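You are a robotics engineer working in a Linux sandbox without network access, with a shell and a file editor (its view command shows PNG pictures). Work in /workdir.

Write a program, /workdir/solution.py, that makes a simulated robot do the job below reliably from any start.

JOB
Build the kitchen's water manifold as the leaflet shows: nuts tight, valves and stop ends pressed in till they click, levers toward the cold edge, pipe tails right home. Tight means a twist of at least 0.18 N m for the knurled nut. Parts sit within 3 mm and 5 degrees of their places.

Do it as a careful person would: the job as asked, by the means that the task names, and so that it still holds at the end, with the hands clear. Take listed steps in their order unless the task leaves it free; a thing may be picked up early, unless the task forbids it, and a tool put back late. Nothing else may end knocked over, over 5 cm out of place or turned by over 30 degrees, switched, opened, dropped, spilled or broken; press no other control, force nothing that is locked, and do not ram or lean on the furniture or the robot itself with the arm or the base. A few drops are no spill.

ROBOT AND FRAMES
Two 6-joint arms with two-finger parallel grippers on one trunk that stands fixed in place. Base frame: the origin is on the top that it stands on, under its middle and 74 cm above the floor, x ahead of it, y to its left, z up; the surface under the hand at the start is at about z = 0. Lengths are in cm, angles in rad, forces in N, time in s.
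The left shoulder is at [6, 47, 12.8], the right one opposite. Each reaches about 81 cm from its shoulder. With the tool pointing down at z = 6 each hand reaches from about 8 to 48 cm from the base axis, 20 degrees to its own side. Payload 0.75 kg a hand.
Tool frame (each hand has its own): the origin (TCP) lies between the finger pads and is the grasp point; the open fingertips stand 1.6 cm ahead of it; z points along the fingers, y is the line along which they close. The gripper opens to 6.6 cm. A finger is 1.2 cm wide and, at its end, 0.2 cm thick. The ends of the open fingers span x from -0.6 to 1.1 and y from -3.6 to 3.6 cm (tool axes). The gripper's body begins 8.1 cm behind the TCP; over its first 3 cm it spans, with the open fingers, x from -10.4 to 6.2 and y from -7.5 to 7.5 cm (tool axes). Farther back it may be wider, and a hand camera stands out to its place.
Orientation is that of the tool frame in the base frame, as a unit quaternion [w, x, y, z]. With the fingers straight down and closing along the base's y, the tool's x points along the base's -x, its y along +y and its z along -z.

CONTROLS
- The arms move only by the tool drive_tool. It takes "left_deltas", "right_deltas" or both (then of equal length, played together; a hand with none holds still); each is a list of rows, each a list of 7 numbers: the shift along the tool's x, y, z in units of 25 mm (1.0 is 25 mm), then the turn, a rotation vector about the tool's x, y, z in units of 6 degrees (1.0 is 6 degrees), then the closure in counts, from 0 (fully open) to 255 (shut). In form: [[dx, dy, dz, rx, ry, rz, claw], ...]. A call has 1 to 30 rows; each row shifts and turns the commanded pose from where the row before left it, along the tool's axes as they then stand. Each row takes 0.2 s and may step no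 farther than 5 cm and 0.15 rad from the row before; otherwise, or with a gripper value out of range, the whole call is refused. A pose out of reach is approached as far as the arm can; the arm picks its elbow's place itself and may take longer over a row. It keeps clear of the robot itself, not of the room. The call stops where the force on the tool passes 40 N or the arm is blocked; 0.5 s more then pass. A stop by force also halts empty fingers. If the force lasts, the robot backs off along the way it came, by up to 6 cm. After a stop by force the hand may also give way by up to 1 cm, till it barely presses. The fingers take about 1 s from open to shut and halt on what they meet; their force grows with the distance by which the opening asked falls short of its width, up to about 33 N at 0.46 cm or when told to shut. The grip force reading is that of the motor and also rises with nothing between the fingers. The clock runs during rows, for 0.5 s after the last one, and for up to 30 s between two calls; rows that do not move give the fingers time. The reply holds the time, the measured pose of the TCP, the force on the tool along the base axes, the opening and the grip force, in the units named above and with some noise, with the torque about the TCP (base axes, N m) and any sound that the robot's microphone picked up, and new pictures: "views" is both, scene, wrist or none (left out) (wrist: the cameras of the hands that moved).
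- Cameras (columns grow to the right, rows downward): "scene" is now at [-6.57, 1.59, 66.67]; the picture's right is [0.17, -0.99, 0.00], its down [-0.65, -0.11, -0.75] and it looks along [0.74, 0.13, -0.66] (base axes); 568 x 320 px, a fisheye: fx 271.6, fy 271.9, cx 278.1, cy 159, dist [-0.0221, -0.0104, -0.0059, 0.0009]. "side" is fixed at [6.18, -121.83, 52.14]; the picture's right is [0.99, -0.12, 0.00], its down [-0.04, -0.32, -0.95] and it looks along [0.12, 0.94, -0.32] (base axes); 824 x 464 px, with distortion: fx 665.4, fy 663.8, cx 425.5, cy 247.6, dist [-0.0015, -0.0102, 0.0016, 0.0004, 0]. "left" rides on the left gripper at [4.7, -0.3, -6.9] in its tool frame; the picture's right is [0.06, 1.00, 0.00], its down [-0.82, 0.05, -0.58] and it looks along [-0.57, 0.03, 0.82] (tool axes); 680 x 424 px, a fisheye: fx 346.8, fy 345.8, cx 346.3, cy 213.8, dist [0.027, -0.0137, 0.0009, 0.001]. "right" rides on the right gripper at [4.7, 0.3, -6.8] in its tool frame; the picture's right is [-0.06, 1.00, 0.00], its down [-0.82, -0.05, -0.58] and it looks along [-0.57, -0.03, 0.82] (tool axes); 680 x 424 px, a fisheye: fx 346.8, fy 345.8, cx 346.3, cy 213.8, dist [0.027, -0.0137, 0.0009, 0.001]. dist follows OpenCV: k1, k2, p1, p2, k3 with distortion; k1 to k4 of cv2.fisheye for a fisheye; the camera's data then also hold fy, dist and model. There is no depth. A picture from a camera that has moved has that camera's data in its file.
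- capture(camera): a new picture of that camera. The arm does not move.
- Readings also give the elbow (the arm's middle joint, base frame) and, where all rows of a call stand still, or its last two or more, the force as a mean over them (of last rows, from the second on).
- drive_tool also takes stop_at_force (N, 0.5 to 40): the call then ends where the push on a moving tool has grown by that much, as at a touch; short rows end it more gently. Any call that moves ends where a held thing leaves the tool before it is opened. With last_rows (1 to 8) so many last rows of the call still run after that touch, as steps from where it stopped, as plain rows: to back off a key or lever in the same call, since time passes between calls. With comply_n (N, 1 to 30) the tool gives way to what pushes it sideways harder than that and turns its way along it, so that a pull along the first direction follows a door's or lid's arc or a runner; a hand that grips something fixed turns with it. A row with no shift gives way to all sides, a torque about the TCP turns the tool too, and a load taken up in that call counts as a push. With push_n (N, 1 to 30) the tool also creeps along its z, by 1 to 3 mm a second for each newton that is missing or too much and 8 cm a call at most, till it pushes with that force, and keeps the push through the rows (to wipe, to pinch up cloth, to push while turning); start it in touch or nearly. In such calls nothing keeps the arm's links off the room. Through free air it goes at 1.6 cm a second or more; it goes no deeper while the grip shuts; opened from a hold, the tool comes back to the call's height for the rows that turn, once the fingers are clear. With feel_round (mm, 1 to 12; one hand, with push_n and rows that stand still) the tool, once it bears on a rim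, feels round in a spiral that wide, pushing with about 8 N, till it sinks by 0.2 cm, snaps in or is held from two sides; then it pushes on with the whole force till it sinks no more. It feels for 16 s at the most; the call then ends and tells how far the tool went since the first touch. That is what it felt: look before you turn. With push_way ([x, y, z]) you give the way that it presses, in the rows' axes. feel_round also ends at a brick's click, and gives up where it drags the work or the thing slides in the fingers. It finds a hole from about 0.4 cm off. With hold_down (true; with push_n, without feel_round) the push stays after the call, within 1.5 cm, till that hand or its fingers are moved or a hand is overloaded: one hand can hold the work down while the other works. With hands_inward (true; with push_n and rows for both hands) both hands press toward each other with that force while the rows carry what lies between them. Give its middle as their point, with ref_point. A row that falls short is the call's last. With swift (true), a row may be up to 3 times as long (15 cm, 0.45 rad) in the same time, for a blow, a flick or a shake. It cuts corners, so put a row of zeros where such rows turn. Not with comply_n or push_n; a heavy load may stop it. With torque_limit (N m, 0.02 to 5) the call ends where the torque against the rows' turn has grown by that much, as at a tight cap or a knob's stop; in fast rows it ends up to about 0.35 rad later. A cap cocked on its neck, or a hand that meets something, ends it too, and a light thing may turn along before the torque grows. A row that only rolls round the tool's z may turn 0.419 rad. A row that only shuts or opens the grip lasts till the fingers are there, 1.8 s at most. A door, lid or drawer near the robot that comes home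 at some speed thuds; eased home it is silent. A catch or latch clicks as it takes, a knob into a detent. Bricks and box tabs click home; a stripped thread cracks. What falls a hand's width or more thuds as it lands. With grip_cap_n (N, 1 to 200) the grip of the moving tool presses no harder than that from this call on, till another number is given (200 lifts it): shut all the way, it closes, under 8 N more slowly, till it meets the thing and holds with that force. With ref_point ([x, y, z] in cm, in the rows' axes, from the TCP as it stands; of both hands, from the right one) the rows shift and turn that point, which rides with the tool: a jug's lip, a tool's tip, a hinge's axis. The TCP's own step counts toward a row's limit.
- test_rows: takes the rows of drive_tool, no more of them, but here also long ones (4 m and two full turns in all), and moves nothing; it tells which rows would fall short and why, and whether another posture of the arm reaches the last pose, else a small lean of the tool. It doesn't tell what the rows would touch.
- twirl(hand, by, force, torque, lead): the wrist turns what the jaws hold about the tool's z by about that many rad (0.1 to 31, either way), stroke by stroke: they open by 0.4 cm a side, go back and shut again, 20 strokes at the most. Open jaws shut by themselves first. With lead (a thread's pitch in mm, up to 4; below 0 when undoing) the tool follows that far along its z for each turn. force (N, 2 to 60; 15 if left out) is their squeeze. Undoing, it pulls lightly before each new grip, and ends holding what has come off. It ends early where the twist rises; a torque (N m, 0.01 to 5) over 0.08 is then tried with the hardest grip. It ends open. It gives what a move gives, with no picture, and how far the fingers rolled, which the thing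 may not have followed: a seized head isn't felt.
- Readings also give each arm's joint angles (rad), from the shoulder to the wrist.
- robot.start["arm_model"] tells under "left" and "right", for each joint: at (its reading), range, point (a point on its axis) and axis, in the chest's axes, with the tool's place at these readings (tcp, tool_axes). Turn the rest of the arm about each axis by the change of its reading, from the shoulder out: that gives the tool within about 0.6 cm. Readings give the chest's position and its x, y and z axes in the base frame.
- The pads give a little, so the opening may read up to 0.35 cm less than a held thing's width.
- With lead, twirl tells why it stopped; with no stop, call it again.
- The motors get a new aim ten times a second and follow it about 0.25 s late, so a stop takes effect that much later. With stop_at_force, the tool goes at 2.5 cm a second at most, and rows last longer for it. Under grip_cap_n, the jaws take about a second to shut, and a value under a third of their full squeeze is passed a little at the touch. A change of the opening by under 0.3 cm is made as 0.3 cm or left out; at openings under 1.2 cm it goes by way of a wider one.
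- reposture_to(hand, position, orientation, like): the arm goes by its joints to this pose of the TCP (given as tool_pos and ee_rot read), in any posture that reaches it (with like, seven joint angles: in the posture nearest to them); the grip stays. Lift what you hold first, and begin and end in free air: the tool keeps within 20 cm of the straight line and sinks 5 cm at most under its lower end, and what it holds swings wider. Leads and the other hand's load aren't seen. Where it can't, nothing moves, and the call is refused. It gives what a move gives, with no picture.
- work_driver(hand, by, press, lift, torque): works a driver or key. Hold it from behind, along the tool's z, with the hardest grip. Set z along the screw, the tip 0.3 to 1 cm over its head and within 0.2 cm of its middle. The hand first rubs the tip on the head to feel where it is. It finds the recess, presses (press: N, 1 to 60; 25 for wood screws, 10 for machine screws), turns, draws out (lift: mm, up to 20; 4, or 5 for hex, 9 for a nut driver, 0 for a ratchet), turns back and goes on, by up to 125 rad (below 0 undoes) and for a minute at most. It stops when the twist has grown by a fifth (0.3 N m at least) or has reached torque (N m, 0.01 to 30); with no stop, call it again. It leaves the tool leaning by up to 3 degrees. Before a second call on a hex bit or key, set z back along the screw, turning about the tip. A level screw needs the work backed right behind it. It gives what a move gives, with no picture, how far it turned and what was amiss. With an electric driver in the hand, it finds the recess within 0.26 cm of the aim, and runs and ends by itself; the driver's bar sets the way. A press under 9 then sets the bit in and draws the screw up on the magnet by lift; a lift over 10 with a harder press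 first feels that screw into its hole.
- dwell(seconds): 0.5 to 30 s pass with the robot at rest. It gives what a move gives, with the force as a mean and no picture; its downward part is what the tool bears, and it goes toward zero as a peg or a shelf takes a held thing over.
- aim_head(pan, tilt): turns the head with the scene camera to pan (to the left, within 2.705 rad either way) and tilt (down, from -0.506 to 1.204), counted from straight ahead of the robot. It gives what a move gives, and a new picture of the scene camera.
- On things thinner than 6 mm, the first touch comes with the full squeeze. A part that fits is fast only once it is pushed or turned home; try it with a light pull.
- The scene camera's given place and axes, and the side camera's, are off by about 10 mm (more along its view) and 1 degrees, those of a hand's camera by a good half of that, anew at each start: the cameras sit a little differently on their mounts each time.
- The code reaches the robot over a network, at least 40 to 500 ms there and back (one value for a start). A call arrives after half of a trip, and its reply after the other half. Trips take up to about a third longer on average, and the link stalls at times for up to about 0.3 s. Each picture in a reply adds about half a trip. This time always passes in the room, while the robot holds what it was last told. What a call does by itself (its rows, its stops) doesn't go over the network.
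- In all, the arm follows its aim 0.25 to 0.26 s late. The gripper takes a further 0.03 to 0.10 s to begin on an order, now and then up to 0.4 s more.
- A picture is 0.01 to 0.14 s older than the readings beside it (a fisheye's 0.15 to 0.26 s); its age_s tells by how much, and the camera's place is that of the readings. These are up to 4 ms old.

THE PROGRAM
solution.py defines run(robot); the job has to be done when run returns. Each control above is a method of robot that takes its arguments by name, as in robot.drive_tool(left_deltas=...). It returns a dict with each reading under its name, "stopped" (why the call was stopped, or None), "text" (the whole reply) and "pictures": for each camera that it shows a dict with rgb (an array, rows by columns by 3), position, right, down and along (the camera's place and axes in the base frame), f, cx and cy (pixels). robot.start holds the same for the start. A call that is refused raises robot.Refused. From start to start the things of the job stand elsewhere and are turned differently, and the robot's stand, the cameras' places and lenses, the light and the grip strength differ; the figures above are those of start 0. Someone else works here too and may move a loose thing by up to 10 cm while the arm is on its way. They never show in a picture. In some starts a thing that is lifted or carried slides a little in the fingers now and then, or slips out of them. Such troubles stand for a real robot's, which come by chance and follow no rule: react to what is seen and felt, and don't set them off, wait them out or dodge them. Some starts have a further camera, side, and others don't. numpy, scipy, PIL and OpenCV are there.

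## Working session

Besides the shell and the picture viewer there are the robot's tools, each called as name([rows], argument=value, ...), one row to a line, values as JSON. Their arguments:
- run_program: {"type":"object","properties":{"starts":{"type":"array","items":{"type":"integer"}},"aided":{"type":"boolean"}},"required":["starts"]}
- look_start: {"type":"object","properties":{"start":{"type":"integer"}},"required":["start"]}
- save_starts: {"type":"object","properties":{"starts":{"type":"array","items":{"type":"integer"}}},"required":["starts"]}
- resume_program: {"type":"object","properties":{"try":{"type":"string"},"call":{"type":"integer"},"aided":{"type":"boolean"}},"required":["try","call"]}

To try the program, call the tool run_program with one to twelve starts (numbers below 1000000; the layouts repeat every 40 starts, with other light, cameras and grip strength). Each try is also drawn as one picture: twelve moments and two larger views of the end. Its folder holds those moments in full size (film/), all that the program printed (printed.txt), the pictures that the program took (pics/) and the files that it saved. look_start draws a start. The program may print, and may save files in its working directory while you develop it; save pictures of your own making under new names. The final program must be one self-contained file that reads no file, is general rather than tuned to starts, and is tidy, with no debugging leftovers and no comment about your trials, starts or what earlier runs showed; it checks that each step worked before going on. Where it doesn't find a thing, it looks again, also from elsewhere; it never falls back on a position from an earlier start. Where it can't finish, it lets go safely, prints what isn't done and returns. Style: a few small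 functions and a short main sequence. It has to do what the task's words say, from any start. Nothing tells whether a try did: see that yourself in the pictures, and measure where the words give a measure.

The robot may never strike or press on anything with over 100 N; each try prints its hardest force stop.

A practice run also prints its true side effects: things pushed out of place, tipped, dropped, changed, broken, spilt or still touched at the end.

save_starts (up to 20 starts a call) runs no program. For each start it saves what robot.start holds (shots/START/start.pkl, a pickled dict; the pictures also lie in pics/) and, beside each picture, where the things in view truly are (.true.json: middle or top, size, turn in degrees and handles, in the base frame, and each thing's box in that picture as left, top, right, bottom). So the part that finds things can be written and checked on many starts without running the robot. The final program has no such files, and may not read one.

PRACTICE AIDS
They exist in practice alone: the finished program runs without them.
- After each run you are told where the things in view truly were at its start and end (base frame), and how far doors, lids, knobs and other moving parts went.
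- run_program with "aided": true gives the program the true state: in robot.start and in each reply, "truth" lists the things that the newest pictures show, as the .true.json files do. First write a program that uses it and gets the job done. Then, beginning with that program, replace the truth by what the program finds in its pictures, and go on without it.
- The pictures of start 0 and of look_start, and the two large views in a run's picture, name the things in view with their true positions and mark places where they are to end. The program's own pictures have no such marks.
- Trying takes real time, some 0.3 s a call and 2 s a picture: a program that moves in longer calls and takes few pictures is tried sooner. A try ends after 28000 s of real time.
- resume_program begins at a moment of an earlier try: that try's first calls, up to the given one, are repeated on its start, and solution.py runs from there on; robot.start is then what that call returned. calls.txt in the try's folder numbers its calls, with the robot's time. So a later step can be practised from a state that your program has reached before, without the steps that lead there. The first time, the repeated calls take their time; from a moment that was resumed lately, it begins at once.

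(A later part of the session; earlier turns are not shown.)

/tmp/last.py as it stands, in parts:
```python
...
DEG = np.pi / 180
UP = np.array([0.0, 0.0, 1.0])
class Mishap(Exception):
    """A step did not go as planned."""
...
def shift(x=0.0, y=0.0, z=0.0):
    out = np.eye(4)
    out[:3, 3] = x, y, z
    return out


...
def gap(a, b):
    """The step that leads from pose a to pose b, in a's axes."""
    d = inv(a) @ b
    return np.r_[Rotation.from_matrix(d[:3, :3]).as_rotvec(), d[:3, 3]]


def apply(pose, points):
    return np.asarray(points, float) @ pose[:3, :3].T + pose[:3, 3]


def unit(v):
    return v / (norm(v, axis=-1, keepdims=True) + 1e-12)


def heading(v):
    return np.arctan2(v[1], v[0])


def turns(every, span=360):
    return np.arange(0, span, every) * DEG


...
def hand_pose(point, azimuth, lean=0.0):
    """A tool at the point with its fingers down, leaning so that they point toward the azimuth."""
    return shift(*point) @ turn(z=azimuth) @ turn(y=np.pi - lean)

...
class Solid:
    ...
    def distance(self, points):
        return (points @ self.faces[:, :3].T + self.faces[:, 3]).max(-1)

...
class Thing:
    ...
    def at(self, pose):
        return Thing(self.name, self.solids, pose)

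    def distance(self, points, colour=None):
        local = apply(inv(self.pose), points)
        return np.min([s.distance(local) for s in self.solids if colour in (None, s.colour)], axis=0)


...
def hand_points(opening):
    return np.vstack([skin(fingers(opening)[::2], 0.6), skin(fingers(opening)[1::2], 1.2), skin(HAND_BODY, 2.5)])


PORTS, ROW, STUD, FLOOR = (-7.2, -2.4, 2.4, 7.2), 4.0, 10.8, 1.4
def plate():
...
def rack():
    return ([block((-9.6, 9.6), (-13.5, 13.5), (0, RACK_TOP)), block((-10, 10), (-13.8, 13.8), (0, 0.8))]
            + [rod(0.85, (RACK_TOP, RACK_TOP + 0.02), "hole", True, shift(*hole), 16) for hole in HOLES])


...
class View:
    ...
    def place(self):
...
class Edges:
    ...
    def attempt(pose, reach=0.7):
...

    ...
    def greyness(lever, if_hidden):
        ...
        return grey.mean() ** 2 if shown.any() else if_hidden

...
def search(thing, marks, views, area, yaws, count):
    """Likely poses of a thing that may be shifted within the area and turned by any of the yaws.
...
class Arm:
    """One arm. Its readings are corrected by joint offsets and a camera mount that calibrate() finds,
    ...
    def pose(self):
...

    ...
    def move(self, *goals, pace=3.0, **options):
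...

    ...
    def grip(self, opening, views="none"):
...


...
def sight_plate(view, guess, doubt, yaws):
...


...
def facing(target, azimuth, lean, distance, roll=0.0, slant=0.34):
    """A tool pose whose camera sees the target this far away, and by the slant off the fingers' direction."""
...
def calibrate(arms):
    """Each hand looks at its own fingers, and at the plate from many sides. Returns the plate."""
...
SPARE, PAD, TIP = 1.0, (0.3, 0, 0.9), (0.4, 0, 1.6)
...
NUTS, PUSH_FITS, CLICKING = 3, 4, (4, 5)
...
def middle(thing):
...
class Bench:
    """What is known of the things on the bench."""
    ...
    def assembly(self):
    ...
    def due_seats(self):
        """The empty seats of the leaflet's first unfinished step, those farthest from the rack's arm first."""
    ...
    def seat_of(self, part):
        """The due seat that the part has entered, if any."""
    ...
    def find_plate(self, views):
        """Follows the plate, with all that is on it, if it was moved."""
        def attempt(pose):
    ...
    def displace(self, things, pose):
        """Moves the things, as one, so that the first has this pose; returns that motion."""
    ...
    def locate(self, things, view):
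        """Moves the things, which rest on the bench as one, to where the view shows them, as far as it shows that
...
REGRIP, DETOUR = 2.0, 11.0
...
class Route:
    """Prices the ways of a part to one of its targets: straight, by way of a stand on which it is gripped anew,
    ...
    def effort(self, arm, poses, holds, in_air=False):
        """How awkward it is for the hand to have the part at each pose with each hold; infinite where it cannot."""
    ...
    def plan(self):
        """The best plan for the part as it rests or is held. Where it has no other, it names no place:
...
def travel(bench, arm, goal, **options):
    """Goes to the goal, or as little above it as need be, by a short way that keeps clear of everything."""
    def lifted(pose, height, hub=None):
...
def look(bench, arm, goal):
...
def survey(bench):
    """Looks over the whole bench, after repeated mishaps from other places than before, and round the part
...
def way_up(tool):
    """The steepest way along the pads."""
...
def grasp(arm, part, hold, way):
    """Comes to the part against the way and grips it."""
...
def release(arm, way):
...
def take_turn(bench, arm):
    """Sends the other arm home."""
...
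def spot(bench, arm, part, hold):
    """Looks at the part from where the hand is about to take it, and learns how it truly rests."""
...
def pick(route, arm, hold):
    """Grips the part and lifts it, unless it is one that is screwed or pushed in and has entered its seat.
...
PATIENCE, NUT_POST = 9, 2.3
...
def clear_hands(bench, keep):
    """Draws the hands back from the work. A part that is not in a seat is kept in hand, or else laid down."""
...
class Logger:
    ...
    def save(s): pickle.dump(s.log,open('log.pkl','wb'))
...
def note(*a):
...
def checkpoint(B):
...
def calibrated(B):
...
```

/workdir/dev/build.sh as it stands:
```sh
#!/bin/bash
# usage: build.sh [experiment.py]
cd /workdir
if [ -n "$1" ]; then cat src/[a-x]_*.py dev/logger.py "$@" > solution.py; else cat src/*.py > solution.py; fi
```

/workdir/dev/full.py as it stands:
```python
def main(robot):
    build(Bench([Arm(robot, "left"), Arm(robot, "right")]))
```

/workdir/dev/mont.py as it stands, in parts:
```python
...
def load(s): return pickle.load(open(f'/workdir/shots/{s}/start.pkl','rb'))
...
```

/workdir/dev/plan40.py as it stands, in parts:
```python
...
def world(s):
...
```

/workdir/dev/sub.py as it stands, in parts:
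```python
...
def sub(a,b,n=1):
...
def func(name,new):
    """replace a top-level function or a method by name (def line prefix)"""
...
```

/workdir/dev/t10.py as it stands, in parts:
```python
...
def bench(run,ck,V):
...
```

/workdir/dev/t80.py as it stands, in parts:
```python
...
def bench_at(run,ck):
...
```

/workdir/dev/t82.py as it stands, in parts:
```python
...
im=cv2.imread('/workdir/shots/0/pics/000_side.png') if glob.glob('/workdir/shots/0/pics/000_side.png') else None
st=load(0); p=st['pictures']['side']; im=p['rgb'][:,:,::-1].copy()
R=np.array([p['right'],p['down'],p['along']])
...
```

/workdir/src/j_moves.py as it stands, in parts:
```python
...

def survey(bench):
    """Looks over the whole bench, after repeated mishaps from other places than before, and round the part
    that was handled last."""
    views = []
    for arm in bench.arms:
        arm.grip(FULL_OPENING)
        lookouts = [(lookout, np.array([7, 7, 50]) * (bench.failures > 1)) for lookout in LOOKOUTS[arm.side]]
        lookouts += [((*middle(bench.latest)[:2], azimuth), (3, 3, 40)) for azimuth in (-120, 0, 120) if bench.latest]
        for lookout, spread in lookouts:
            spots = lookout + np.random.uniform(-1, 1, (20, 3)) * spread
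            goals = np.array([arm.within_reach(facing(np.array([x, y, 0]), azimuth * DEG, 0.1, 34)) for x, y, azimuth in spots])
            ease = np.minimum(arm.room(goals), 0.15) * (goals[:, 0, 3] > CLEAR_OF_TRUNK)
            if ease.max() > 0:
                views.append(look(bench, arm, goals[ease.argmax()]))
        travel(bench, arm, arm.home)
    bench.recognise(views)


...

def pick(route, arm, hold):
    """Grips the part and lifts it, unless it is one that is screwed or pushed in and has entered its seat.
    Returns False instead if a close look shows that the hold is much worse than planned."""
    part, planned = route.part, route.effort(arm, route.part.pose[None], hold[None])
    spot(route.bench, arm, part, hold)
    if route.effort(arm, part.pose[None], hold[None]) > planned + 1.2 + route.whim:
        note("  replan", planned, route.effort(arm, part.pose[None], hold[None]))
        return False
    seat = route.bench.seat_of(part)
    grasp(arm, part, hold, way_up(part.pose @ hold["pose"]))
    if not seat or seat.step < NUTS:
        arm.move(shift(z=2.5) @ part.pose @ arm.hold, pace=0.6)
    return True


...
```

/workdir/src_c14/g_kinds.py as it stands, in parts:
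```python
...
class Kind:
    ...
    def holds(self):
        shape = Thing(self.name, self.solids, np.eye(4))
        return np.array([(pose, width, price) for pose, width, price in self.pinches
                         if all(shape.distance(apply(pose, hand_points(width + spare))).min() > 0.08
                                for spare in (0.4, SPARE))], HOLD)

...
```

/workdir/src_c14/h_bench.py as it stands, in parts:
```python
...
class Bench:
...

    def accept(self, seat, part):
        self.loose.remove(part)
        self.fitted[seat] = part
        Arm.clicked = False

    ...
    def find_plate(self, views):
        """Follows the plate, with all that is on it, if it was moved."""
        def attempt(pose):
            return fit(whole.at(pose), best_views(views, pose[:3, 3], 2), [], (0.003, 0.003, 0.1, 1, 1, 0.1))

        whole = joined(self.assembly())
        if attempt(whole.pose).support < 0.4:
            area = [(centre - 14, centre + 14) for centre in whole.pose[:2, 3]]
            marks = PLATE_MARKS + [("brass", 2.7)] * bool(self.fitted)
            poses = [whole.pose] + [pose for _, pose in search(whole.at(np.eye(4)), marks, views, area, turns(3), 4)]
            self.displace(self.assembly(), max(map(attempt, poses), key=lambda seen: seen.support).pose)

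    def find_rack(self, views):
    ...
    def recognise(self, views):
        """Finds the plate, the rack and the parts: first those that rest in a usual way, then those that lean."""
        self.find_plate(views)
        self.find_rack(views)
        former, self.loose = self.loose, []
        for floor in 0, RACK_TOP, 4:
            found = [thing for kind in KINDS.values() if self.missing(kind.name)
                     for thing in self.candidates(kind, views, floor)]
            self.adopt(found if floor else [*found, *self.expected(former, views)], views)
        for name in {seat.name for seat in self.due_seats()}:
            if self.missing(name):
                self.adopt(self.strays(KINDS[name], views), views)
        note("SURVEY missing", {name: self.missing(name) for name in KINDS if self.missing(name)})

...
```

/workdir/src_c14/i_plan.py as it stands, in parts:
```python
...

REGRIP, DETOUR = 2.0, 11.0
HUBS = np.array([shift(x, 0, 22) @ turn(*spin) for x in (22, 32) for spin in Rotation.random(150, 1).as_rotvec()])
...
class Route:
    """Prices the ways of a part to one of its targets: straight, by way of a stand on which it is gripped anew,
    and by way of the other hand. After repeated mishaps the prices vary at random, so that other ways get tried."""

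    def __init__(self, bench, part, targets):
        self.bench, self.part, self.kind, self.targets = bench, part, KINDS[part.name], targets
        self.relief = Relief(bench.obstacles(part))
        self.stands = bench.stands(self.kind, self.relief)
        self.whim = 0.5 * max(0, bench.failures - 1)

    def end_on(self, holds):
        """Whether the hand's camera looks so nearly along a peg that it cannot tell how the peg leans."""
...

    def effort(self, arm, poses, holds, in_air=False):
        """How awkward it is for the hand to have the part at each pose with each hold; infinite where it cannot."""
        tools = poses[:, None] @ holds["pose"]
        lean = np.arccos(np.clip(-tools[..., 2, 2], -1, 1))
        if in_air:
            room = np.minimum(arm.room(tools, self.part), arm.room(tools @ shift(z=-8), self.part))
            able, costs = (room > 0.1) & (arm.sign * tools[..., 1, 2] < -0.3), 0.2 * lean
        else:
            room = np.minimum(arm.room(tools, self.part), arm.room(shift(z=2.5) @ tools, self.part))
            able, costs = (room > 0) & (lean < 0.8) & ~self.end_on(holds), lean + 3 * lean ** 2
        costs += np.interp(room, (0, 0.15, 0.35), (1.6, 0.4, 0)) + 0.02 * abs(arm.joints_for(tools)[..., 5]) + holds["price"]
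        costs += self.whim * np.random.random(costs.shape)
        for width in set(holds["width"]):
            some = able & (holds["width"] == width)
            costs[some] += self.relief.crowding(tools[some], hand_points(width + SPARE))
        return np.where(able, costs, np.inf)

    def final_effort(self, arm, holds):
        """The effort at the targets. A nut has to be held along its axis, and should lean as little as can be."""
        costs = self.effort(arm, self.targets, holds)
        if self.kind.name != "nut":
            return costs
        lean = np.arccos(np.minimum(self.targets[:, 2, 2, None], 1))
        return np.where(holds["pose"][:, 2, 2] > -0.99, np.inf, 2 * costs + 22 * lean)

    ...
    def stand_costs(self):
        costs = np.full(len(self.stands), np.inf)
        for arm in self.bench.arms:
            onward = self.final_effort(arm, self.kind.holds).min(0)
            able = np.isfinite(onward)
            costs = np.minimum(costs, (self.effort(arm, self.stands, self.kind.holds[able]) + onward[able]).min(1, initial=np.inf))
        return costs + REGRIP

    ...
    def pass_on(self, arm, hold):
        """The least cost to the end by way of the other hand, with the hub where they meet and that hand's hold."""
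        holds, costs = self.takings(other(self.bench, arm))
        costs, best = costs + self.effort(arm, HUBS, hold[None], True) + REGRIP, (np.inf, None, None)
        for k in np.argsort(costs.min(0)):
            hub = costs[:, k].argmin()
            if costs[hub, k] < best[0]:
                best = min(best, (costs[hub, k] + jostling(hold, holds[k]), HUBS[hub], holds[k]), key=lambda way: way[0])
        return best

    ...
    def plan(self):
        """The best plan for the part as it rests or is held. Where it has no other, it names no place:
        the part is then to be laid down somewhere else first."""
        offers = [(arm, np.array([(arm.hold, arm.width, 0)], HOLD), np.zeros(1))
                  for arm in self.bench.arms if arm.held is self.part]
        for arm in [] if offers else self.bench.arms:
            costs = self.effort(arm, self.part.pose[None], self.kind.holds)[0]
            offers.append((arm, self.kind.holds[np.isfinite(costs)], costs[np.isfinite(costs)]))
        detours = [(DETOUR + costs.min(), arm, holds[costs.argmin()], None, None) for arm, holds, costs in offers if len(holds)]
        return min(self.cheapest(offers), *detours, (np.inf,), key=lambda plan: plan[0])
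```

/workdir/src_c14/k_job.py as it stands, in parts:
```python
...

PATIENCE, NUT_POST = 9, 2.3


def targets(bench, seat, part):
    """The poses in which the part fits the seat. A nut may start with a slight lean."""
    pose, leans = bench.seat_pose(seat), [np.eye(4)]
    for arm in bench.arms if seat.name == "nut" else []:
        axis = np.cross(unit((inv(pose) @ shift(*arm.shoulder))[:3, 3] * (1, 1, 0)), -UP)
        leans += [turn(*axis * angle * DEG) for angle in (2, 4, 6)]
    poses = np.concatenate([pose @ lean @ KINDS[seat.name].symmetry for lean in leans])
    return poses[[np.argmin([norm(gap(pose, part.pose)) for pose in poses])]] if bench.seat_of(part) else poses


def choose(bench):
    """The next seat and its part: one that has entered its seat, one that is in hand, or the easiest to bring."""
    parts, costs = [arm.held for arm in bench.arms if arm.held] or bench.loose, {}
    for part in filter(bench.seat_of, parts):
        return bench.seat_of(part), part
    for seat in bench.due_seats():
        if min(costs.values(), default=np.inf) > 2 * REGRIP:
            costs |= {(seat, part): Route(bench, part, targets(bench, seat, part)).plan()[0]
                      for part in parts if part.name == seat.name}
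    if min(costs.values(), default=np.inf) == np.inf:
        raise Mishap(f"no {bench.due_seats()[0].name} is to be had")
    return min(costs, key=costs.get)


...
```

```bash
cd /workdir/dev; cat > t84.py <<'E'
from plan40 import *
ims=[]
for s in 19,20,21,22,30,34:
    B=world(s); st=load(s); p=st['pictures']['scene']; im=cv2.resize(p['rgb'][:,:,::-1],None,fx=2,fy=2,interpolation=cv2.INTER_CUBIC)[60:500,280:860].copy()
    d=[[round(float(norm((apply(B.plate.pose,(x,0,0))-a.shoulder)[:2])),1) for a in B.arms] for x in (-STUD,STUD)]
    print(s,B.plate.pose[:2,3],heading(B.plate.pose[:,0])/DEG,d,'rack',B.rack.pose[:2,3]); cv2.putText(im,str(s),(5,25),0,.8,(0,255,0),2); ims.append(im)
save(ims,3)
E
timeout 200 python3 t84.py
```

```text
19 [29.1  3. ] -18.0 [[42.6, 54.9], [57.9, 57.4]] rack [ 32.  -27.2]
20 [29.9  2.2] -11.0 [[44.8, 53.0], [58.2, 58.4]] rack [ 31.5 -27.5]
21 [30.3  1.9] 171.0 [[58.4, 58.7], [45.5, 52.4]] rack [ 31.4 -27.4]
22 [28.6  3.5] 154.0 [[58.1, 56.0], [40.9, 56.7]] rack [ 31.5 -27.5]
30 [29.8  0. ] 1.0 [[48.9, 48.6], [58.2, 58.5]] rack [ 31.5 -27.5]
34 [31.6  1. ] -9.0 [[46.8, 51.9], [59.9, 58.8]] rack [ 31.5 -27.5]
```

View /workdir/out/a.png

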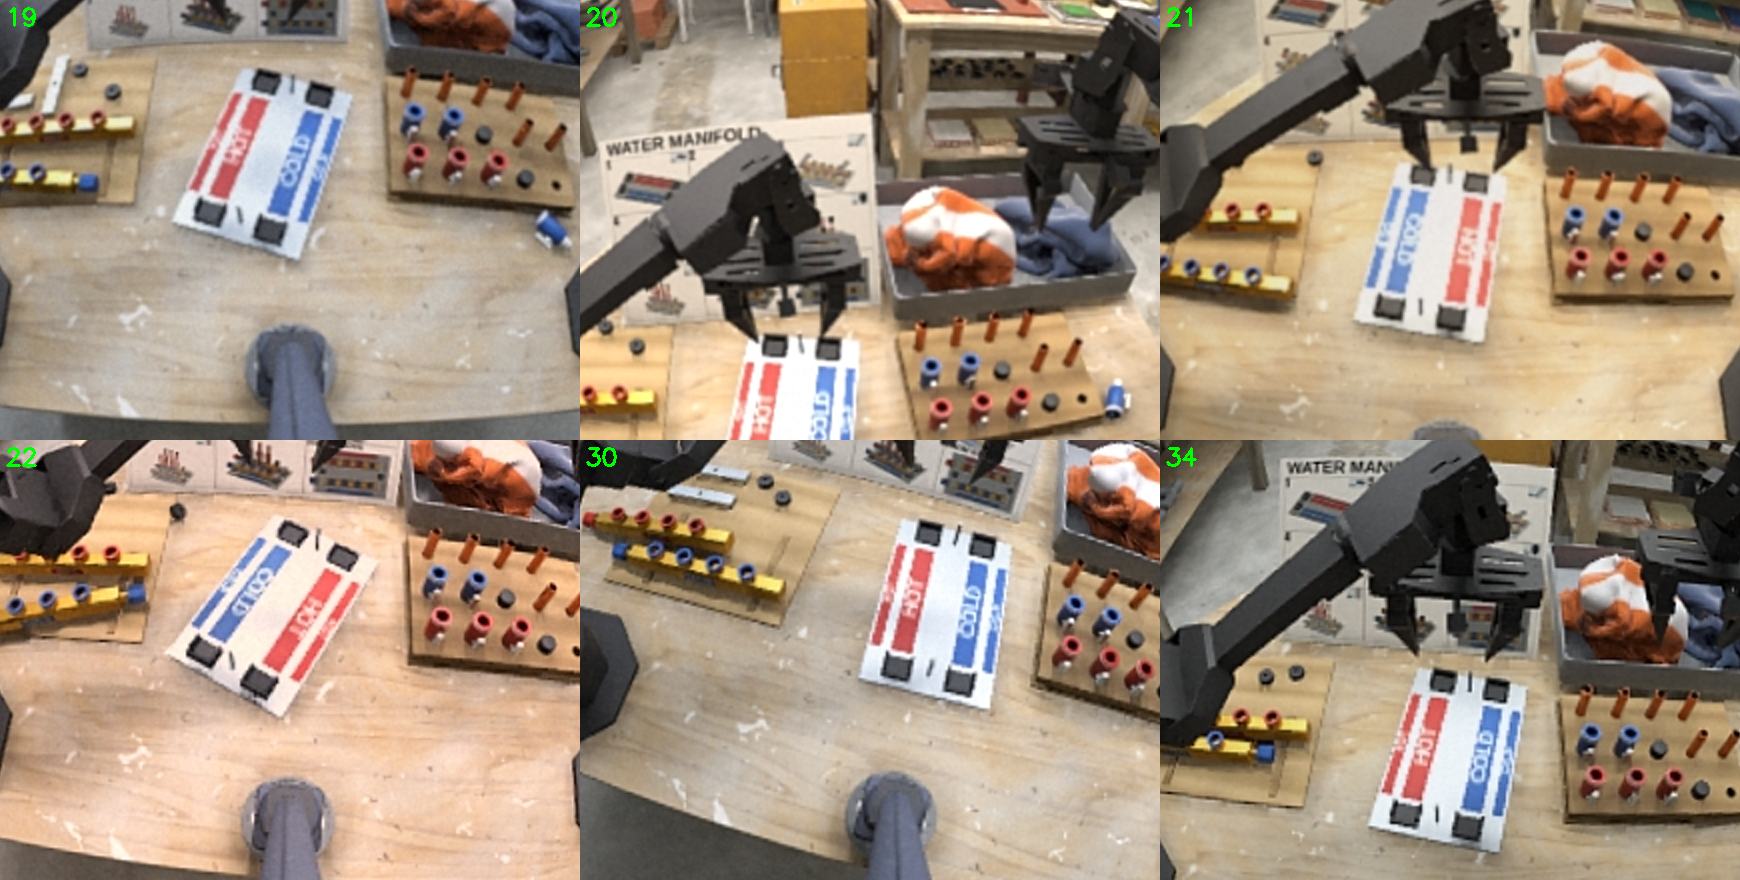

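```bash
cd /workdir/dev; cat > e15.py <<'E'
from sub import *
sub('REGRIP, DETOUR = 2.0, 11.0','REGRIP, DETOUR, BRUSH = 2.0, 9.0, 5.0')
sub('''    and by way of the other hand. After repeated mishaps the prices vary at random, so that other ways get tried."""
''','''    and by way of the other hand. After repeated mishaps the prices vary at random, so that other ways get tried."""
''')
sub('''        self.whim = 0.5 * max(0, bench.failures - 1)
''','''        self.whim = 0.5 * max(0, bench.failures - 1)
        self.regrip = np.inf if bench.is_fast(part) else REGRIP
''')
sub('def effort(self, arm, poses, holds, in_air=False):','def effort(self, arm, poses, holds, in_air=False, spare=SPARE):')
sub('hand_points(width + SPARE))\n        return np.where','hand_points(width + spare))\n        return np.where')
sub('''    def final_effort(self''','''    def first_effort(self, arm, holds):
        """The effort where the part rests. As a last resort, an open finger may brush what is beside it."""
        poses = self.part.pose[None]
        return np.minimum(self.effort(arm, poses, holds), self.effort(arm, poses, holds, spare=0) + BRUSH)[0]

    def final_effort(self''')
sub('return costs + REGRIP','return costs + self.regrip')
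sub('hold[None], True) + REGRIP,','hold[None], True) + self.regrip,')
sub('costs = self.effort(arm, self.part.pose[None], self.kind.holds)[0]','costs = self.first_effort(arm, self.kind.holds)')
sub('''        detours = [(DETOUR + costs.min(), arm, holds[costs.argmin()], None, None) for arm, holds, costs in offers if len(holds)]
''','''        detours = [(DETOUR + self.regrip + costs.min(), arm, holds[costs.argmin()], None, None)
                   for arm, holds, costs in offers if len(holds)]
''')
func('pick','''def pick(route, arm, hold):
    """Grips the part and lifts it, unless it is fast. Returns False instead if a close look shows that the hold
    is much worse than planned."""
    part, planned = route.part, route.first_effort(arm, hold[None])
    spot(route.bench, arm, part, hold)
    if route.first_effort(arm, hold[None]) > planned + 1.2 + route.whim:
        note("  replan", planned, route.first_effort(arm, hold[None]))
        return False
    fast = route.bench.is_fast(part)
    grasp(arm, part, hold, way_up(part.pose @ hold["pose"]))
    if not fast:
        arm.move(shift(z=2.5) @ part.pose @ arm.hold, pace=0.6)
    return True
''')
sub('''    def accept(self, seat, part):''','''    def is_fast(self, part):
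        """Whether the part is one that is screwed or pushed in and has entered its seat, so that it must not be lifted."""
        return bool(self.seat_of(part)) and self.seat_of(part).step >= NUTS

    def accept(self, seat, part):''')
sub('''        if attempt(whole.pose).support < 0.4:
''','''        seen = attempt(whole.pose)
        if seen.support < 0.4:
''')
sub('''            poses = [whole.pose] + [pose for _, pose in search(whole.at(np.eye(4)), marks, views, area, turns(3), 4)]
            self.displace(self.assembly(), max(map(attempt, poses), key=lambda seen: seen.support).pose)
''','''            found = search(whole.at(np.eye(4)), marks, views, area, turns(3), 4)
            seen = max([seen, *(attempt(pose) for _, pose in found)], key=lambda seen: seen.support)
        note("  plate", seen.support, seen.seen, gap(whole.pose, seen.pose) / U)
        self.displace(self.assembly(), seen.pose)
''')
sub('''        self.find_plate(views)
''','''        if self.failures:
            self.find_plate(views)
''')
sub('''    for seat in bench.due_seats():
        if min(costs.values(), default=np.inf) > 2 * REGRIP:
''','''    for seat in bench.due_seats():
        if min(costs.values(), default=np.inf) > 2 * REGRIP and seat not in map(bench.seat_of, bench.loose):
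''')
sub('PATIENCE, NUT_POST = 9, 2.3','PATIENCE, NUT_POST, EASY_REACH = 9, 2.3, 55.0')
sub('''def targets(bench, seat, part):''','''def draw_near(bench, x):
    """Draws the empty plate a little nearer by its stud at x, if neither hand can reach that from straight above."""
    stud = apply(bench.plate.pose, (x, 0, 4))
    arm = min(bench.arms, key=lambda arm: norm((arm.shoulder - stud)[:2]) - 1.5 * arm.sign)
    way = (arm.shoulder - stud) * (1, 1, 0)
    if norm(way) < EASY_REACH + 1.2:
        return
    tool = hand_pose(stud, heading(-way), 0.4) @ inv(shift(*PAD))
    take_turn(bench, arm)
    arm.grip(3)
    travel(bench, arm, shift(z=3) @ tool)
    arm.move(tool, pace=0.6)
    arm.grip(0)
    arm.move(shift(*unit(way) * min(4.5, norm(way) - EASY_REACH + 0.5)) @ tool, pace=0.3)
    note("  drawn", (arm.pose - tool)[:3, 3], arm.opening, arm.force)
    arm.width = 2
    release(arm, 4 * UP)
    view = look(bench, arm, facing(middle(bench.plate), heading(-way), 0.1, 27))
    seen = sight_plate(view, bench.plate, 7, heading(bench.plate.pose[:, 0]) + np.arange(-30, 31, 4) * DEG)
    if not seen:
        raise Mishap("the plate is not to be seen")
    note("DRAWN", gap(bench.plate.pose, seen.pose) / U, norm((apply(seen.pose, (x, 0, 4)) - arm.shoulder)[:2]))
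    bench.plate.pose = seen.pose
    bench.locate([bench.plate], view)


def targets(bench, seat, part):''')
sub('''        survey(bench)
        checkpoint(bench)
''','''        survey(bench)
        for x in (-STUD, STUD) if not bench.fitted and bench.failures < 3 else ():
            draw_near(bench, x)
        checkpoint(bench)
''')
E
python3 e15.py && cat > t85.py <<'E'
from t80 import *
import time
B=bench_at('036_start242',701); part=[p for p in B.loose if p.name=='blue valve'][0]
t=time.time(); R=Route(B,part,targets(B,B.due_seats()[0],part)); c,arm,hold,place,taken=R.plan(); print(c,arm.side,hold['width'],apply(hold['pose'],PAD),np.arccos(-(part.pose@hold['pose'])[2,2])/DEG,place is None or place[:3,3],taken is not None,time.time()-t)
print(B.rack.distance(apply(part.pose@hold['pose'],hand_points(hold['width']+SPARE))).min(), apply(part.pose@hold['pose'],hand_points(hold['width']+SPARE))[:,2].min())
e=R.first_effort(B.arms[1],R.kind.holds); print([(k,round(e[k],1)) for k in np.argsort(e)[:8]])
E
OMP_NUM_THREADS=1 timeout 200 python3 t85.py; cd ..; for s in 260 268 273 259 250; do echo == $s; grep -nE "MISHAP|STOP.*force" runs/036_start$s/notes.txt | cut -c1-150; done
```

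```text
9.602171894818655 right 1.5 [0.  0.  0.3] 29.3944375937638 [22.  0. 22.] True 0.4632396697998047
-0.10088072977120355 -0.04125708520368865
[(np.int64(409), np.float64(7.0)), (np.int64(412), np.float64(8.2)), (np.int64(440), np.float64(inf)), (np.int64(441), np.float64(inf)), (np.int64(442), np.float64(inf)), (np.int64(443), np.float64(inf)), (np.int64(444), np.float64(inf)), (np.int64(445), np.float64(inf))]
== 260
349:491 MISHAP the red valve has slid in the fingers 
401:534 MISHAP the right arm does not reach its place 
== 268
351:501 MISHAP the right arm does not reach its place 
== 273
157:178 MISHAP the clamp has slid in the fingers 
384:536   STOP stopped in row 2 (right hand): the force on the tool passed its limit  [24.42 14.67 12.63]
403:558 MISHAP the red valve is not home 
== 259
165:179 MISHAP the fingers missed the clamp 
== 250
164:172 MISHAP the clamp is not where it was 
651:814 MISHAP the blue valve is not where it was 
```

```bash
cd /workdir; sed -n 338,349p runs/036_start260/notes.txt | cut -c1-150; echo; sed -n 385,405p runs/036_start260/notes.txt | grep -v cand| cut -c1-150; echo; sed -n 340,356p runs/036_start268/notes.txt | cut -c1-150; echo; sed -n 372,403p runs/036_start273/notes.txt | cut -c1-150
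```

```text
481 RESULT red valve 2.4 4.0 0.77 137 [ 0.05 -1.49 -0.28  0.07 -0.11  0.02]
481 checkpoint 7 t=1057 cpu=126
481 plan red valve 0.71 right lean 8.1 [28.74  6.77  4.36] False
483   travel right [ 24.48 -26.18  15.4 ] 0 18.0
484   spot red valve 0.88 100 [-0.36  0.37 -0.85  0.08 -0.05  0.13]
484   lever 0.65 0.17 0.36
486   settle [-0.09  0.02 -0.01] [-0.41 -0.03 -0.02  0.31 -0.16 -0.39] [0. 0. 0. 0. 0. 0.]
488   gripped 2.49 [-0.33  0.2   0.13  0.09 -0.02 -0.05] [-0.48  0.14  0.11  0.08 -0.01 -0.  ] [0.6 1.1 7.8]
490   travel right [26.84  5.4  15.24] 2 20.0
491   held 0.71 193 [-0.62  0.85 -0.38 -0.2  -0.06  1.14]
491   lever 0.17 0.0 0.17
491 MISHAP the red valve has slid in the fingers 

522 checkpoint 8 t=1140 cpu=151
522 plan red valve 0.54 right lean 8.01 [24.    7.66  4.27] False
524   travel right [ 24.5  -15.42  15.43] 0 14.0
525   spot red valve 0.92 100 [-0.32  0.53 -0.59  0.05 -0.06  0.08]
525   lever 0.6 0.18 0.34
527   settle [-0.06  0.01  0.15] [-0.13  0.06  0.1   0.12 -0.32 -0.05] [0. 0. 0. 0. 0. 0.]
529   gripped 2.49 [-0.22  0.29  0.16  0.11  0.09  0.01] [-0.11  0.26  0.29  0.13  0.07  0.05] [-0.3  3.5  9.2]
531   travel right [22.14  6.3  15.07] 1 17.0
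532   held 0.77 225 [-0.22 -0.02 -0.21 -0.08 -0.09 -0.01]
532   lever 0.23 0.0 0.23
532   locate plate 0.81 454 [-0.25 -0.28 -0.29 -0.06  0.07  0.04] [-0.06  0.07]
532   mouth 0.88 36 [ 0.04 -0.02 -0.  ]
534   held 0.71 208 [ 0.17  0.47 -0.1   0.04  0.01  0.01]
534   lever 0.21 81.21 0.2
534   locate plate 0.76 647 [-0.43 -0.21  0.08  0.02  0.01 -0.01] [0.02 0.01]
534   mouth 0.79 19 [-0.03 -0.01  0.  ]
534 MISHAP the right arm does not reach its place 
534 checkpoint 8 t=1172 cpu=162
535   travel left [34. 52. 27.] 0 3.0
538 plan red valve 2.79 right lean 7.84 [ 25.6 -37.8   1.2] False
539   travel right [ 27.83 -37.97  12.03] 0 32.0

494   settle [-0.09  0.04 -0.06] [-0.08 -0.16  0.23 -0.19 -0.45 -0.13] [0. 0. 0. 0. 0. 0.]
496   gripped 2.52 [ 0.03  0.4   0.08  0.18 -0.18  0.13] [ 0.33  0.26  0.04  0.19 -0.16  0.15] [ 0.7 -0.4  6.4]
498   travel right [28.18  9.02 15.62] 1 19.39
499   held 0.62 287 [-0.89 -0.66  0.76  0.08 -0.03 -0.09]
499   lever 0.45 5.21 0.4
499   locate plate 0.78 337 [ 0.16 -0.03 -0.09  0.03  0.03 -0.06] [0.03 0.02]
499   mouth 0.73 25 [0.13 0.1  0.  ]
501   held 0.69 278 [-0.47  0.17 -0.34  0.04  0.04 -0.11]
501   lever 0.45 -0.33 0.4
501   locate plate 0.8 346 [ 0.26 -0.02 -0.01 -0.02  0.03 -0.02] [-0.02  0.02]
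501   mouth 0.57 25 [-0.17 -0.13 -0.  ]
501 MISHAP the right arm does not reach its place 
501 checkpoint 7 t=1199 cpu=143
502   travel left [34. 52. 27.] 0 3.0
505 plan blue valve 0.5 right lean 15.37 [27.86  5.68  4.21] False
506   travel right [28.17  6.04 15.61] 0 5.0
507   held 0.67 275 [ 0.13 -0.16  0.01  0.04 -0.03 -0.12]

524   settle [-0.08 -0.02  0.07] [-0.16  0.34 -0.45  0.31  0.27 -0.04] [0. 0. 0. 0. 0. 0.]
525   lower 0.0 [ 0.12  0.1   0.04 -0.27  0.09 -0.63] [ 7.4 21.2  2.4] 
526   lower 0.0 [ 0.22 -0.27 -0.   -0.3   0.07 -0.5 ] [ 8.2 20.8  5.7] 
527   lower 0.0 [ 0.22 -0.41  0.06 -0.3   0.07 -0.5 ] [ 8.6 21.6  5.1] 
528   lower 0.0 [ 0.19 -0.61  0.05 -0.3   0.08 -0.5 ] [ 8.3 21.5  6.3] 
529   lower 0.0 [ 0.31 -0.94 -0.01 -0.32  0.08 -0.5 ] [ 6.8 19.3  7.3] 
530   lower 8.0 [ 0.33 -0.77 -0.02 -0.21  0.12 -0.5 ] [-4.1 -9.7  6.7] 
531   lower 12.0 [ 0.34 -0.62 -0.02 -0.15  0.12 -0.51] [-2.4 -8.2  9.1] 
532   poke 19.0 [-0.16 -0.1   0.51] [ 5.3 16.  24. ] False 
533   poke 22.0 [-0.23 -0.23  0.53] [-3.4 -8.  14.6] False 
534   poke 25.0 [-0.23 -0.25  0.52] [ -4.7 -10.7  13.8] False 
535   poke 28.0 [-0.24 -0.26  0.5 ] [-0.1  4.7 24.5] False 
536   STOP stopped in row 2 (right hand): the force on the tool passed its limit  [24.42 14.67 12.63]
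541   locate plate 0.66 433 [ 0.1   0.03 -0.33 -0.   -0.02  0.09] [-0.   -0.02]
541   lever 0.4 0.0 0.4
541 RESULT red valve -2.4 4.0 0.73 114 [ 0.82  0.1  -0.55  0.01 -0.23  0.35]
543   settle [-0.06  0.06  0.17] [-0.08 -0.3   0.81  0.1  -0.59  0.02] [0. 0. 0. 0. 0. 0.]
544   lower 0.0 [ 0.02  0.35 -0.24 -0.31  0.14 -0.61] [ 7.6 18.5  3.1] 
545   lower 0.0 [ 0.04 -0.24 -0.14 -0.35  0.16 -0.53] [ 7.5 21.7  5.2] 
546   lower 0.0 [ 0.06 -0.65 -0.17 -0.39  0.16 -0.51] [ 7.3 20.3  6.4] 
547   lower 0.0 [ 0.12 -0.91 -0.13 -0.38  0.16 -0.52] [ 7.  21.5  7.4] 
548   lower 8.0 [ 0.11 -0.74 -0.21 -0.31  0.18 -0.53] [-3.4 -7.7  5.4] 
549   lower 12.0 [ 0.22 -0.66 -0.23 -0.26  0.14 -0.54] [-2.5 -5.3 12.1] 
550   poke 19.0 [-0.23 -0.03  0.57] [-1.  -1.1 18.9] False 
551   poke 22.0 [-0.24 -0.05  0.54] [-1.6 -0.4 22.9] False 
552   poke 25.0 [-0.36 -0.14  0.52] [ -5.9 -14.7  17.3] False 
553   poke 28.0 [-0.52 -0.06  0.46] [ 3.1 11.3 30.8] False 
554   poke 31.0 [-0.54 -0.08  0.43] [ 2.3 12.6 33.6] False 
558   locate plate 0.7 441 [ 0.06 -0.02 -0.22 -0.04 -0.06  0.07] [-0.04 -0.04]
558   lever 0.4 0.0 0.4
558 RESULT red valve -2.4 4.0 0.77 115 [ 0.65 -0.85  0.07  0.02 -0.19  0.33]
558 MISHAP the red valve is not home 
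```

```bash
cd /workdir; sed -n '/^def lever_turn/,/^def [a-km-z]/p' src/d_sight.py; cat runs/036_*/notes.txt | grep -E "^[0-9]+   lever" | awk '{a=$4<0?-$4:$4; if (a>8) print $3,$4,$5}' | sort -n | tr '\n' ';'; echo; sed -n 355,372p runs/036_start273/notes.txt | cut -c1-150; awk '$1>558 && $1<680' runs/036_start273/notes.txt | grep -E "plan|poke|RESULT|gripped" | cut -c1-140 | head -20
```

```text
def lever_turn(part, view, others):
    """The turn about its axis that brings a valve's lever to where its outline and colour surely show; else no turn."""
    def greyness(lever, if_hidden):
        core = apply(lever.pose, list(product((-0.18, 0.18), (-2.2, -1.95), np.linspace(2.35, 4.55, 7))))
        shown = view.cast(core, [lever, *others, view.fingers])[0] == LEVER[0]
        grey = view.sample(view.pixels(core[None]), likeness(view, "grey"))[0, shown]
        return grey.mean() ** 2 if shown.any() else if_hidden

    if LEVER[0] not in part.solids or abs(unit(part.pose[:3, 3] - view.pose[:3, 3]) @ part.pose[:3, 0]) > 0.7:
        return np.eye(4)
    lever, others = Thing("lever", LEVER, part.pose), [Thing("body", part.solids[:-len(LEVER)], part.pose), *others]
    offers = [(0.4 * greyness(lever, 1), 0)]
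    for angle in np.arange(-90, 91, 9) * DEG:
        seen = fit(lever.at(part.pose @ turn(z=angle)), [view], others, (0.001, 0.001, 0.15, 0.02, 0.02, 0.02), 0.35)
        angle = gap(part.pose, seen.pose)[2]
        offers.append((seen.support * greyness(seen, 0) - 0.16 * abs(angle), angle))
    note("  lever", max(offers)[0], max(offers)[1] / DEG, offers[0][0])
    return turn(z=max(offers)[1])


def likeness(view, colour):
    """A picture that is 1 where the view has this colour, and 0 where it has not."""
    if colour not in view.likenesses:
        red, green, blue = np.log(cv2.GaussianBlur(view.rgb, (0, 0), 0.7) + 15).transpose(2, 0, 1)
        warm, cool = red - green, blue - green
        around = cv2.medianBlur(np.uint8(np.clip(128 + 200 * (cool - warm), 0, 255)), 61) / 200 - 0.64
        bright = cv2.medianBlur(np.uint8(40 * red), 61) / 40
        tests = {"red": [warm - 0.5, 2 * (cool + 0.35)], "blue": [cool - warm - 0.6],
                 "copper": [warm - 0.42, -0.25 - cool], "brass": [-0.7 - cool, 0.6 - warm],
                 "white": [np.maximum(1.5 * (cool - warm - around - 0.1), 3 * (blue - np.log(260))),
                           0.35 - abs(cool - warm), green - bright + 0.5],
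                 "grey": [0.3 - abs(warm), 0.3 - abs(cool)], "black": [bright - 0.45 - red, 0.4 - abs(cool - warm)],
                 "hole": [np.maximum(bright - 0.35 - green, warm - 0.42)]}[colour]
        view.likenesses[colour] = np.clip(0.5 + np.min(tests, 0) / 0.25, 0, 1).astype(np.float32)
    return view.likenesses[colour]


def filling(views, colour, points):
0.2 -14.89 0.17;0.21 -75.92 0.07;0.21 81.21 0.2;0.33 -11.31 0.15;0.42 15.51 0.4;0.46 18.53 0.13;0.52 -11.22 0.4;0.63 8.58 0.36;0.64 -14.69 0.28;0.67 26.99 0.14;0.72 9.73 0.22;
506   lower 8.0 [ 0.48 -0.05  0.26  0.01 -0.13  0.52] [1.7 6.  8.3] 
507   lower 8.0 [ 0.48 -0.04  0.26  0.01 -0.13  0.5 ] [1.7 4.7 9.7] 
508   lower 12.0 [ 0.48 -0.05  0.26  0.01 -0.13  0.48] [-0.3 -1.2  9.8] 
509   lower 16.0 [ 0.06 -0.04  0.34 -0.   -0.26  0.38] [ 1.6  6.4 15.2] 
510   lower 16.0 [ 0.06 -0.05  0.34 -0.01 -0.28  0.37] [-3. -9. 11.] 
511   lower 20.0 [-0.13 -0.07  0.33 -0.   -0.3   0.34] [ -3.5 -10.1  11.2] 
512   held 0.66 259 [ 0.05 -3.08 -0.04 -0.04 -0.02 -0.  ]
512   lever 0.54 -2.04 0.4
513   poke 19.0 [-0.05 -0.38  0.4 ] [-3.1 -5.9 15.1] False held
514   poke 22.0 [-0.06 -0.36  0.43] [ -3.6 -10.6  15.1] False held
515   poke 25.0 [-0.06 -0.36  0.38] [ 0.2  1.7 23.8] False held
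516   poke 28.0 [-0.07 -0.37  0.35] [-3.6 -7.5 20. ] False held
517   poke 31.0 [-0.08 -0.38  0.32] [ 2.3  6.5 27.8] False held
518   poke 34.0 [-0.09 -0.5   0.09] [ 6.6 18.  31.6] False held
522   locate plate 0.63 521 [ 0.22  0.04  0.11  0.09 -0.01  0.08] [ 0.08 -0.  ]
522   lever 0.57 0.19 0.4
522 RESULT red valve -2.4 4.0 0.72 128 [ 1.27 -0.05 -0.12  0.02 -0.09  0.31]
524   settle [-0.08 -0.02  0.07] [-0.16  0.34 -0.45  0.31  0.27 -0.04] [0. 0. 0. 0. 0. 0.]
616 plan red valve 0.08 left lean 0.11 [24.63 15.02  4.4 ] False
623   gripped 2.5 [0.12 0.48 0.03 0.05 0.05 0.15] [-0.03  0.44 -0.23  0.11  0.06  0.35] [ 1.8 -3.3  9.4]
626   poke 19.0 [0.17 0.13 0.16] [ 1.  -2.3 18.6] False held
627   poke 22.0 [0.15 0.12 0.11] [-0.6 -0.5 20.3] False held
628   poke 25.0 [0.15 0.12 0.07] [-2.   5.1 21.2] False held
629   poke 28.0 [ 0.1   0.19 -0.25] [ 0.7  0.3 21.3] True held
633 RESULT red valve -2.4 4.0 0.86 105 [ 0.96  1.1  -0.21 -0.07  0.1   0.09]
636 RESULT red valve -2.4 4.0 0.74 130 [ 0.17  1.38 -1.08 -0.04 -0.   -0.07]
636 plan red valve 2.36 right lean 24.0 [19.92 15.93  4.38] False
645   gripped 2.5 [ 0.15  0.08 -0.08  0.07 -0.09  0.01] [ 0.16  0.19 -0.09  0.03 -0.13  0.1 ] [-2.4  0.4  6.2]
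672 RESULT red valve -7.2 4.0 0.75 133 [ 0.69 -0.24 -0.4   0.02 -0.05 -0.04]
678 RESULT red valve -7.2 4.0 0.71 138 [ 1.01 -0.2  -0.26  0.03 -0.06 -0.01]
678 plan blue valve 0.65 right lean 8.03 [28.08  6.45  4.36] False
```

```bash
cd /workdir/dev; python3 - <<'E'
from sub import *
sub('offers = [(0.4 * greyness(lever, 1), 0)]','offers = [(0.4 * max(0.6, greyness(lever, 1)), 0)]')
E
cat > x2.py <<'E'
def main(robot):
    B=Bench([Arm(robot,'left'),Arm(robot,'right')]); B.plate=calibrate(B.arms); calibrated(B); survey(B)
    for x in -STUD,STUD: draw_near(B,x)
    note('PLATE',B.plate.pose[:3,3],heading(B.plate.pose[:,0])/DEG)
    clear_hands(B,False)
E
./build.sh dev/x2.py
```

```text
(no output)
```

run_program(starts=[21,34,22], aided=true)

```text
start 21: the program ran to its end; ended at 291 s after 84 calls; force stops 0; side effects: none; picture: runs/038_start21/film.png
truly, at the start (base frame, cm): manifold wall plate middle [30.3, 1.9, 2.7], turned 171.0 degrees; hot manifold middle [32.5, 35.1, 3.4], turned -90.0 degrees; cold manifold middle [23.1, 34.4, 3.4], turned -96.0 degrees; pipe tail middle [31.3, -32.8, 4.3], turned 180.0 degrees; pipe tail middle [31.3, -38.2, 4.3], turned 180.0 degrees; pipe tail middle [37.8, -16.6, 4.3], turned 180.0 degrees; pipe tail middle [37.7, -22.0, 4.3], turned 180.0 degrees; pipe tail middle [37.7, -27.4, 4.3], turned 180.0 degrees; pipe tail middle [37.7, -32.8, 4.3], turned 180.0 degrees; bridge clamp middle [40.6, 44.2, 1.5], turned 91.0 degrees; bridge clamp middle [48.4, 48.9, 0.7], turned 121.0 degrees; red stem valve middle [24.4, -16.6, 4.2], turned -90.0 degrees; red stem valve middle [24.4, -22.0, 4.2], turned -90.0 degrees; red stem valve middle [24.4, -27.4, 4.2], turned -90.0 degrees; stop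 end middle [24.9, -32.8, 2.7], turned 180.0 degrees; blue stem valve middle [28.4, -49.9, 1.1], turned -128.0 degrees
truly, at the end (base frame, cm): manifold wall plate middle [28.2, 3.9, 2.7], turned 179.0 degrees; hot manifold middle [32.5, 35.1, 3.4], turned -90.0 degrees; cold manifold middle [23.1, 34.4, 3.4], turned -96.0 degrees; pipe tail middle [31.3, -32.8, 4.3], turned 180.0 degrees; pipe tail middle [31.3, -38.2, 4.3], turned 180.0 degrees; pipe tail middle [37.8, -16.6, 4.3], turned 180.0 degrees; pipe tail middle [37.7, -22.0, 4.3], turned 180.0 degrees; pipe tail middle [37.7, -27.4, 4.3], turned 180.0 degrees; pipe tail middle [37.7, -32.8, 4.3], turned 180.0 degrees; bridge clamp middle [40.6, 44.2, 1.5], turned 91.0 degrees; bridge clamp middle [48.4, 48.9, 0.7], turned 121.0 degrees; red stem valve middle [24.4, -16.6, 4.2], turned -90.0 degrees; red stem valve middle [24.4, -22.0, 4.2], turned -90.0 degrees; red stem valve middle [24.4, -27.4, 4.2], turned -90.0 degrees; stop end middle [24.9, -32.8, 2.7], turned 180.0 degrees; blue stem valve middle [28.4, -49.9, 1.1], turned -128.0 degrees
calls 84 cpu 81

start 34: the program ran to its end; ended at 287 s after 84 calls; force stops 0; side effects: none; picture: runs/038_start34/film.png
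truly, at the start (base frame, cm): manifold wall plate middle [31.6, 1.0, 2.7], turned -9.0 degrees; hot manifold middle [32.5, 35.2, 3.4], turned -90.0 degrees; cold manifold middle [28.4, 39.6, 3.3], turned 90.0 degrees; pipe tail middle [31.5, -32.9, 4.3], turned -180.0 degrees; pipe tail middle [31.5, -38.3, 4.3], turned -180.0 degrees; pipe tail middle [37.9, -16.7, 4.3], turned -180.0 degrees; pipe tail middle [37.9, -22.1, 4.3], turned -180.0 degrees; pipe tail middle [37.9, -27.5, 4.3], turned -180.0 degrees; pipe tail middle [37.9, -32.9, 4.3], turned -180.0 degrees; bridge clamp middle [39.8, 49.5, 1.1], turned -55.0 degrees; bridge clamp middle [47.1, 37.4, 1.1], turned 147.0 degrees; red stem valve middle [24.5, -16.7, 4.2], turned -90.0 degrees; red stem valve middle [24.5, -22.1, 4.2], turned -90.0 degrees; red stem valve middle [24.5, -27.5, 4.2], turned -90.0 degrees; stop end middle [25.1, -32.9, 2.7], turned -180.0 degrees; blue stem valve middle [25.4, -49.0, 1.1], turned -28.0 degrees
truly, at the end (base frame, cm): manifold wall plate middle [29.7, 3.1, 2.7], turned 0.0 degrees; hot manifold middle [32.5, 35.2, 3.4], turned -90.0 degrees; cold manifold middle [28.4, 39.6, 3.3], turned 90.0 degrees; pipe tail middle [31.5, -32.9, 4.3], turned -180.0 degrees; pipe tail middle [31.5, -38.3, 4.3], turned -180.0 degrees; pipe tail middle [37.9, -16.7, 4.3], turned -180.0 degrees; pipe tail middle [37.9, -22.1, 4.3], turned -180.0 degrees; pipe tail middle [37.9, -27.5, 4.3], turned -180.0 degrees; pipe tail middle [37.9, -32.9, 4.3], turned -180.0 degrees; bridge clamp middle [39.8, 49.5, 1.1], turned -55.0 degrees; bridge clamp middle [47.1, 37.4, 1.1], turned 147.0 degrees; red stem valve middle [24.5, -16.7, 4.2], turned -90.0 degrees; red stem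 valve middle [24.5, -22.1, 4.2], turned -90.0 degrees; red stem valve middle [24.5, -27.5, 4.2], turned -90.0 degrees; stop end middle [25.1, -32.9, 2.7], turned -180.0 degrees; blue stem valve middle [25.4, -49.0, 1.1], turned -28.0 degrees
calls 84 cpu 73

start 22: the program ran to its end; ended at 283 s after 84 calls; force stops 0; side effects: none; picture: runs/038_start22/film.png
truly, at the start (base frame, cm): manifold wall plate middle [28.6, 3.5, 2.7], turned 154.0 degrees; hot manifold middle [32.5, 35.1, 3.4], turned -90.0 degrees; cold manifold middle [24.6, 34.3, 3.4], turned 104.0 degrees; pipe tail middle [31.5, -32.9, 4.3], turned 180.0 degrees; pipe tail middle [31.5, -38.3, 4.3], turned 180.0 degrees; pipe tail middle [37.9, -16.7, 4.3], turned 180.0 degrees; pipe tail middle [37.9, -22.1, 4.3], turned 180.0 degrees; pipe tail middle [37.9, -27.5, 4.3], turned 180.0 degrees; pipe tail middle [37.9, -32.9, 4.3], turned 180.0 degrees; bridge clamp middle [39.5, 41.1, 1.5], turned -90.0 degrees; bridge clamp middle [44.9, 41.1, 1.5], turned -90.0 degrees; red stem valve middle [24.5, -16.7, 4.2], turned -90.0 degrees; red stem valve middle [24.5, -22.1, 4.2], turned -90.0 degrees; red stem valve middle [24.5, -27.5, 4.2], turned -90.0 degrees; stop end middle [25.1, -32.9, 2.7], turned 180.0 degrees; blue stem valve middle [27.7, -46.1, 1.1], turned -158.0 degrees
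truly, at the end (base frame, cm): manifold wall plate middle [27.4, 5.0, 2.7], turned 158.0 degrees; hot manifold middle [32.5, 35.1, 3.4], turned -90.0 degrees; cold manifold middle [24.6, 34.3, 3.4], turned 104.0 degrees; pipe tail middle [31.5, -32.9, 4.3], turned 180.0 degrees; pipe tail middle [31.5, -38.3, 4.3], turned 180.0 degrees; pipe tail middle [37.9, -16.7, 4.3], turned 180.0 degrees; pipe tail middle [37.9, -22.1, 4.3], turned 180.0 degrees; pipe tail middle [37.9, -27.5, 4.3], turned 180.0 degrees; pipe tail middle [37.9, -32.9, 4.3], turned 180.0 degrees; bridge clamp middle [39.5, 41.1, 1.5], turned -90.0 degrees; bridge clamp middle [44.9, 41.1, 1.5], turned -90.0 degrees; red stem valve middle [24.5, -16.7, 4.2], turned -90.0 degrees; red stem valve middle [24.5, -22.1, 4.2], turned -90.0 degrees; red stem valve middle [24.5, -27.5, 4.2], turned -90.0 degrees; stop end middle [25.1, -32.9, 2.7], turned 180.0 degrees; blue stem valve middle [27.7, -46.1, 1.1], turned -158.0 degrees
calls 84 cpu 73
```

```bash
cd /workdir; grep -hE "drawn|DRAWN|PLATE|CRASH" runs/038_start*/notes.txt | cut -c1-150; cp -r src src_c15; dev/build.sh dev/full.py
```

```text
72   drawn [-1.89  3.88 -0.07] 0.54 [ 19.3 -14.7  -5.5]
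77 DRAWN [-0.03 -0.07  8.46  2.34 -1.71 -0.04] 54.96
77 PLATE [28.65  3.64 -0.04] 178.73
72   drawn [-0.99  2.19 -0.16] 0.55 [ 17.8 -20.4  -5.7]
77 DRAWN [ 0.16 -0.15  4.08  1.63 -0.82  0.02] 55.12
77 PLATE [26.64  5.21  0.02] 158.34
72   drawn [-1.84  3.8  -0.3 ] 0.53 [ 19.8 -15.3  -5.5]
77 DRAWN [-0.5   0.44  8.58 -2.18  1.78  0.04] 55.92
77 PLATE [29.57  3.05  0.05] -0.75
```

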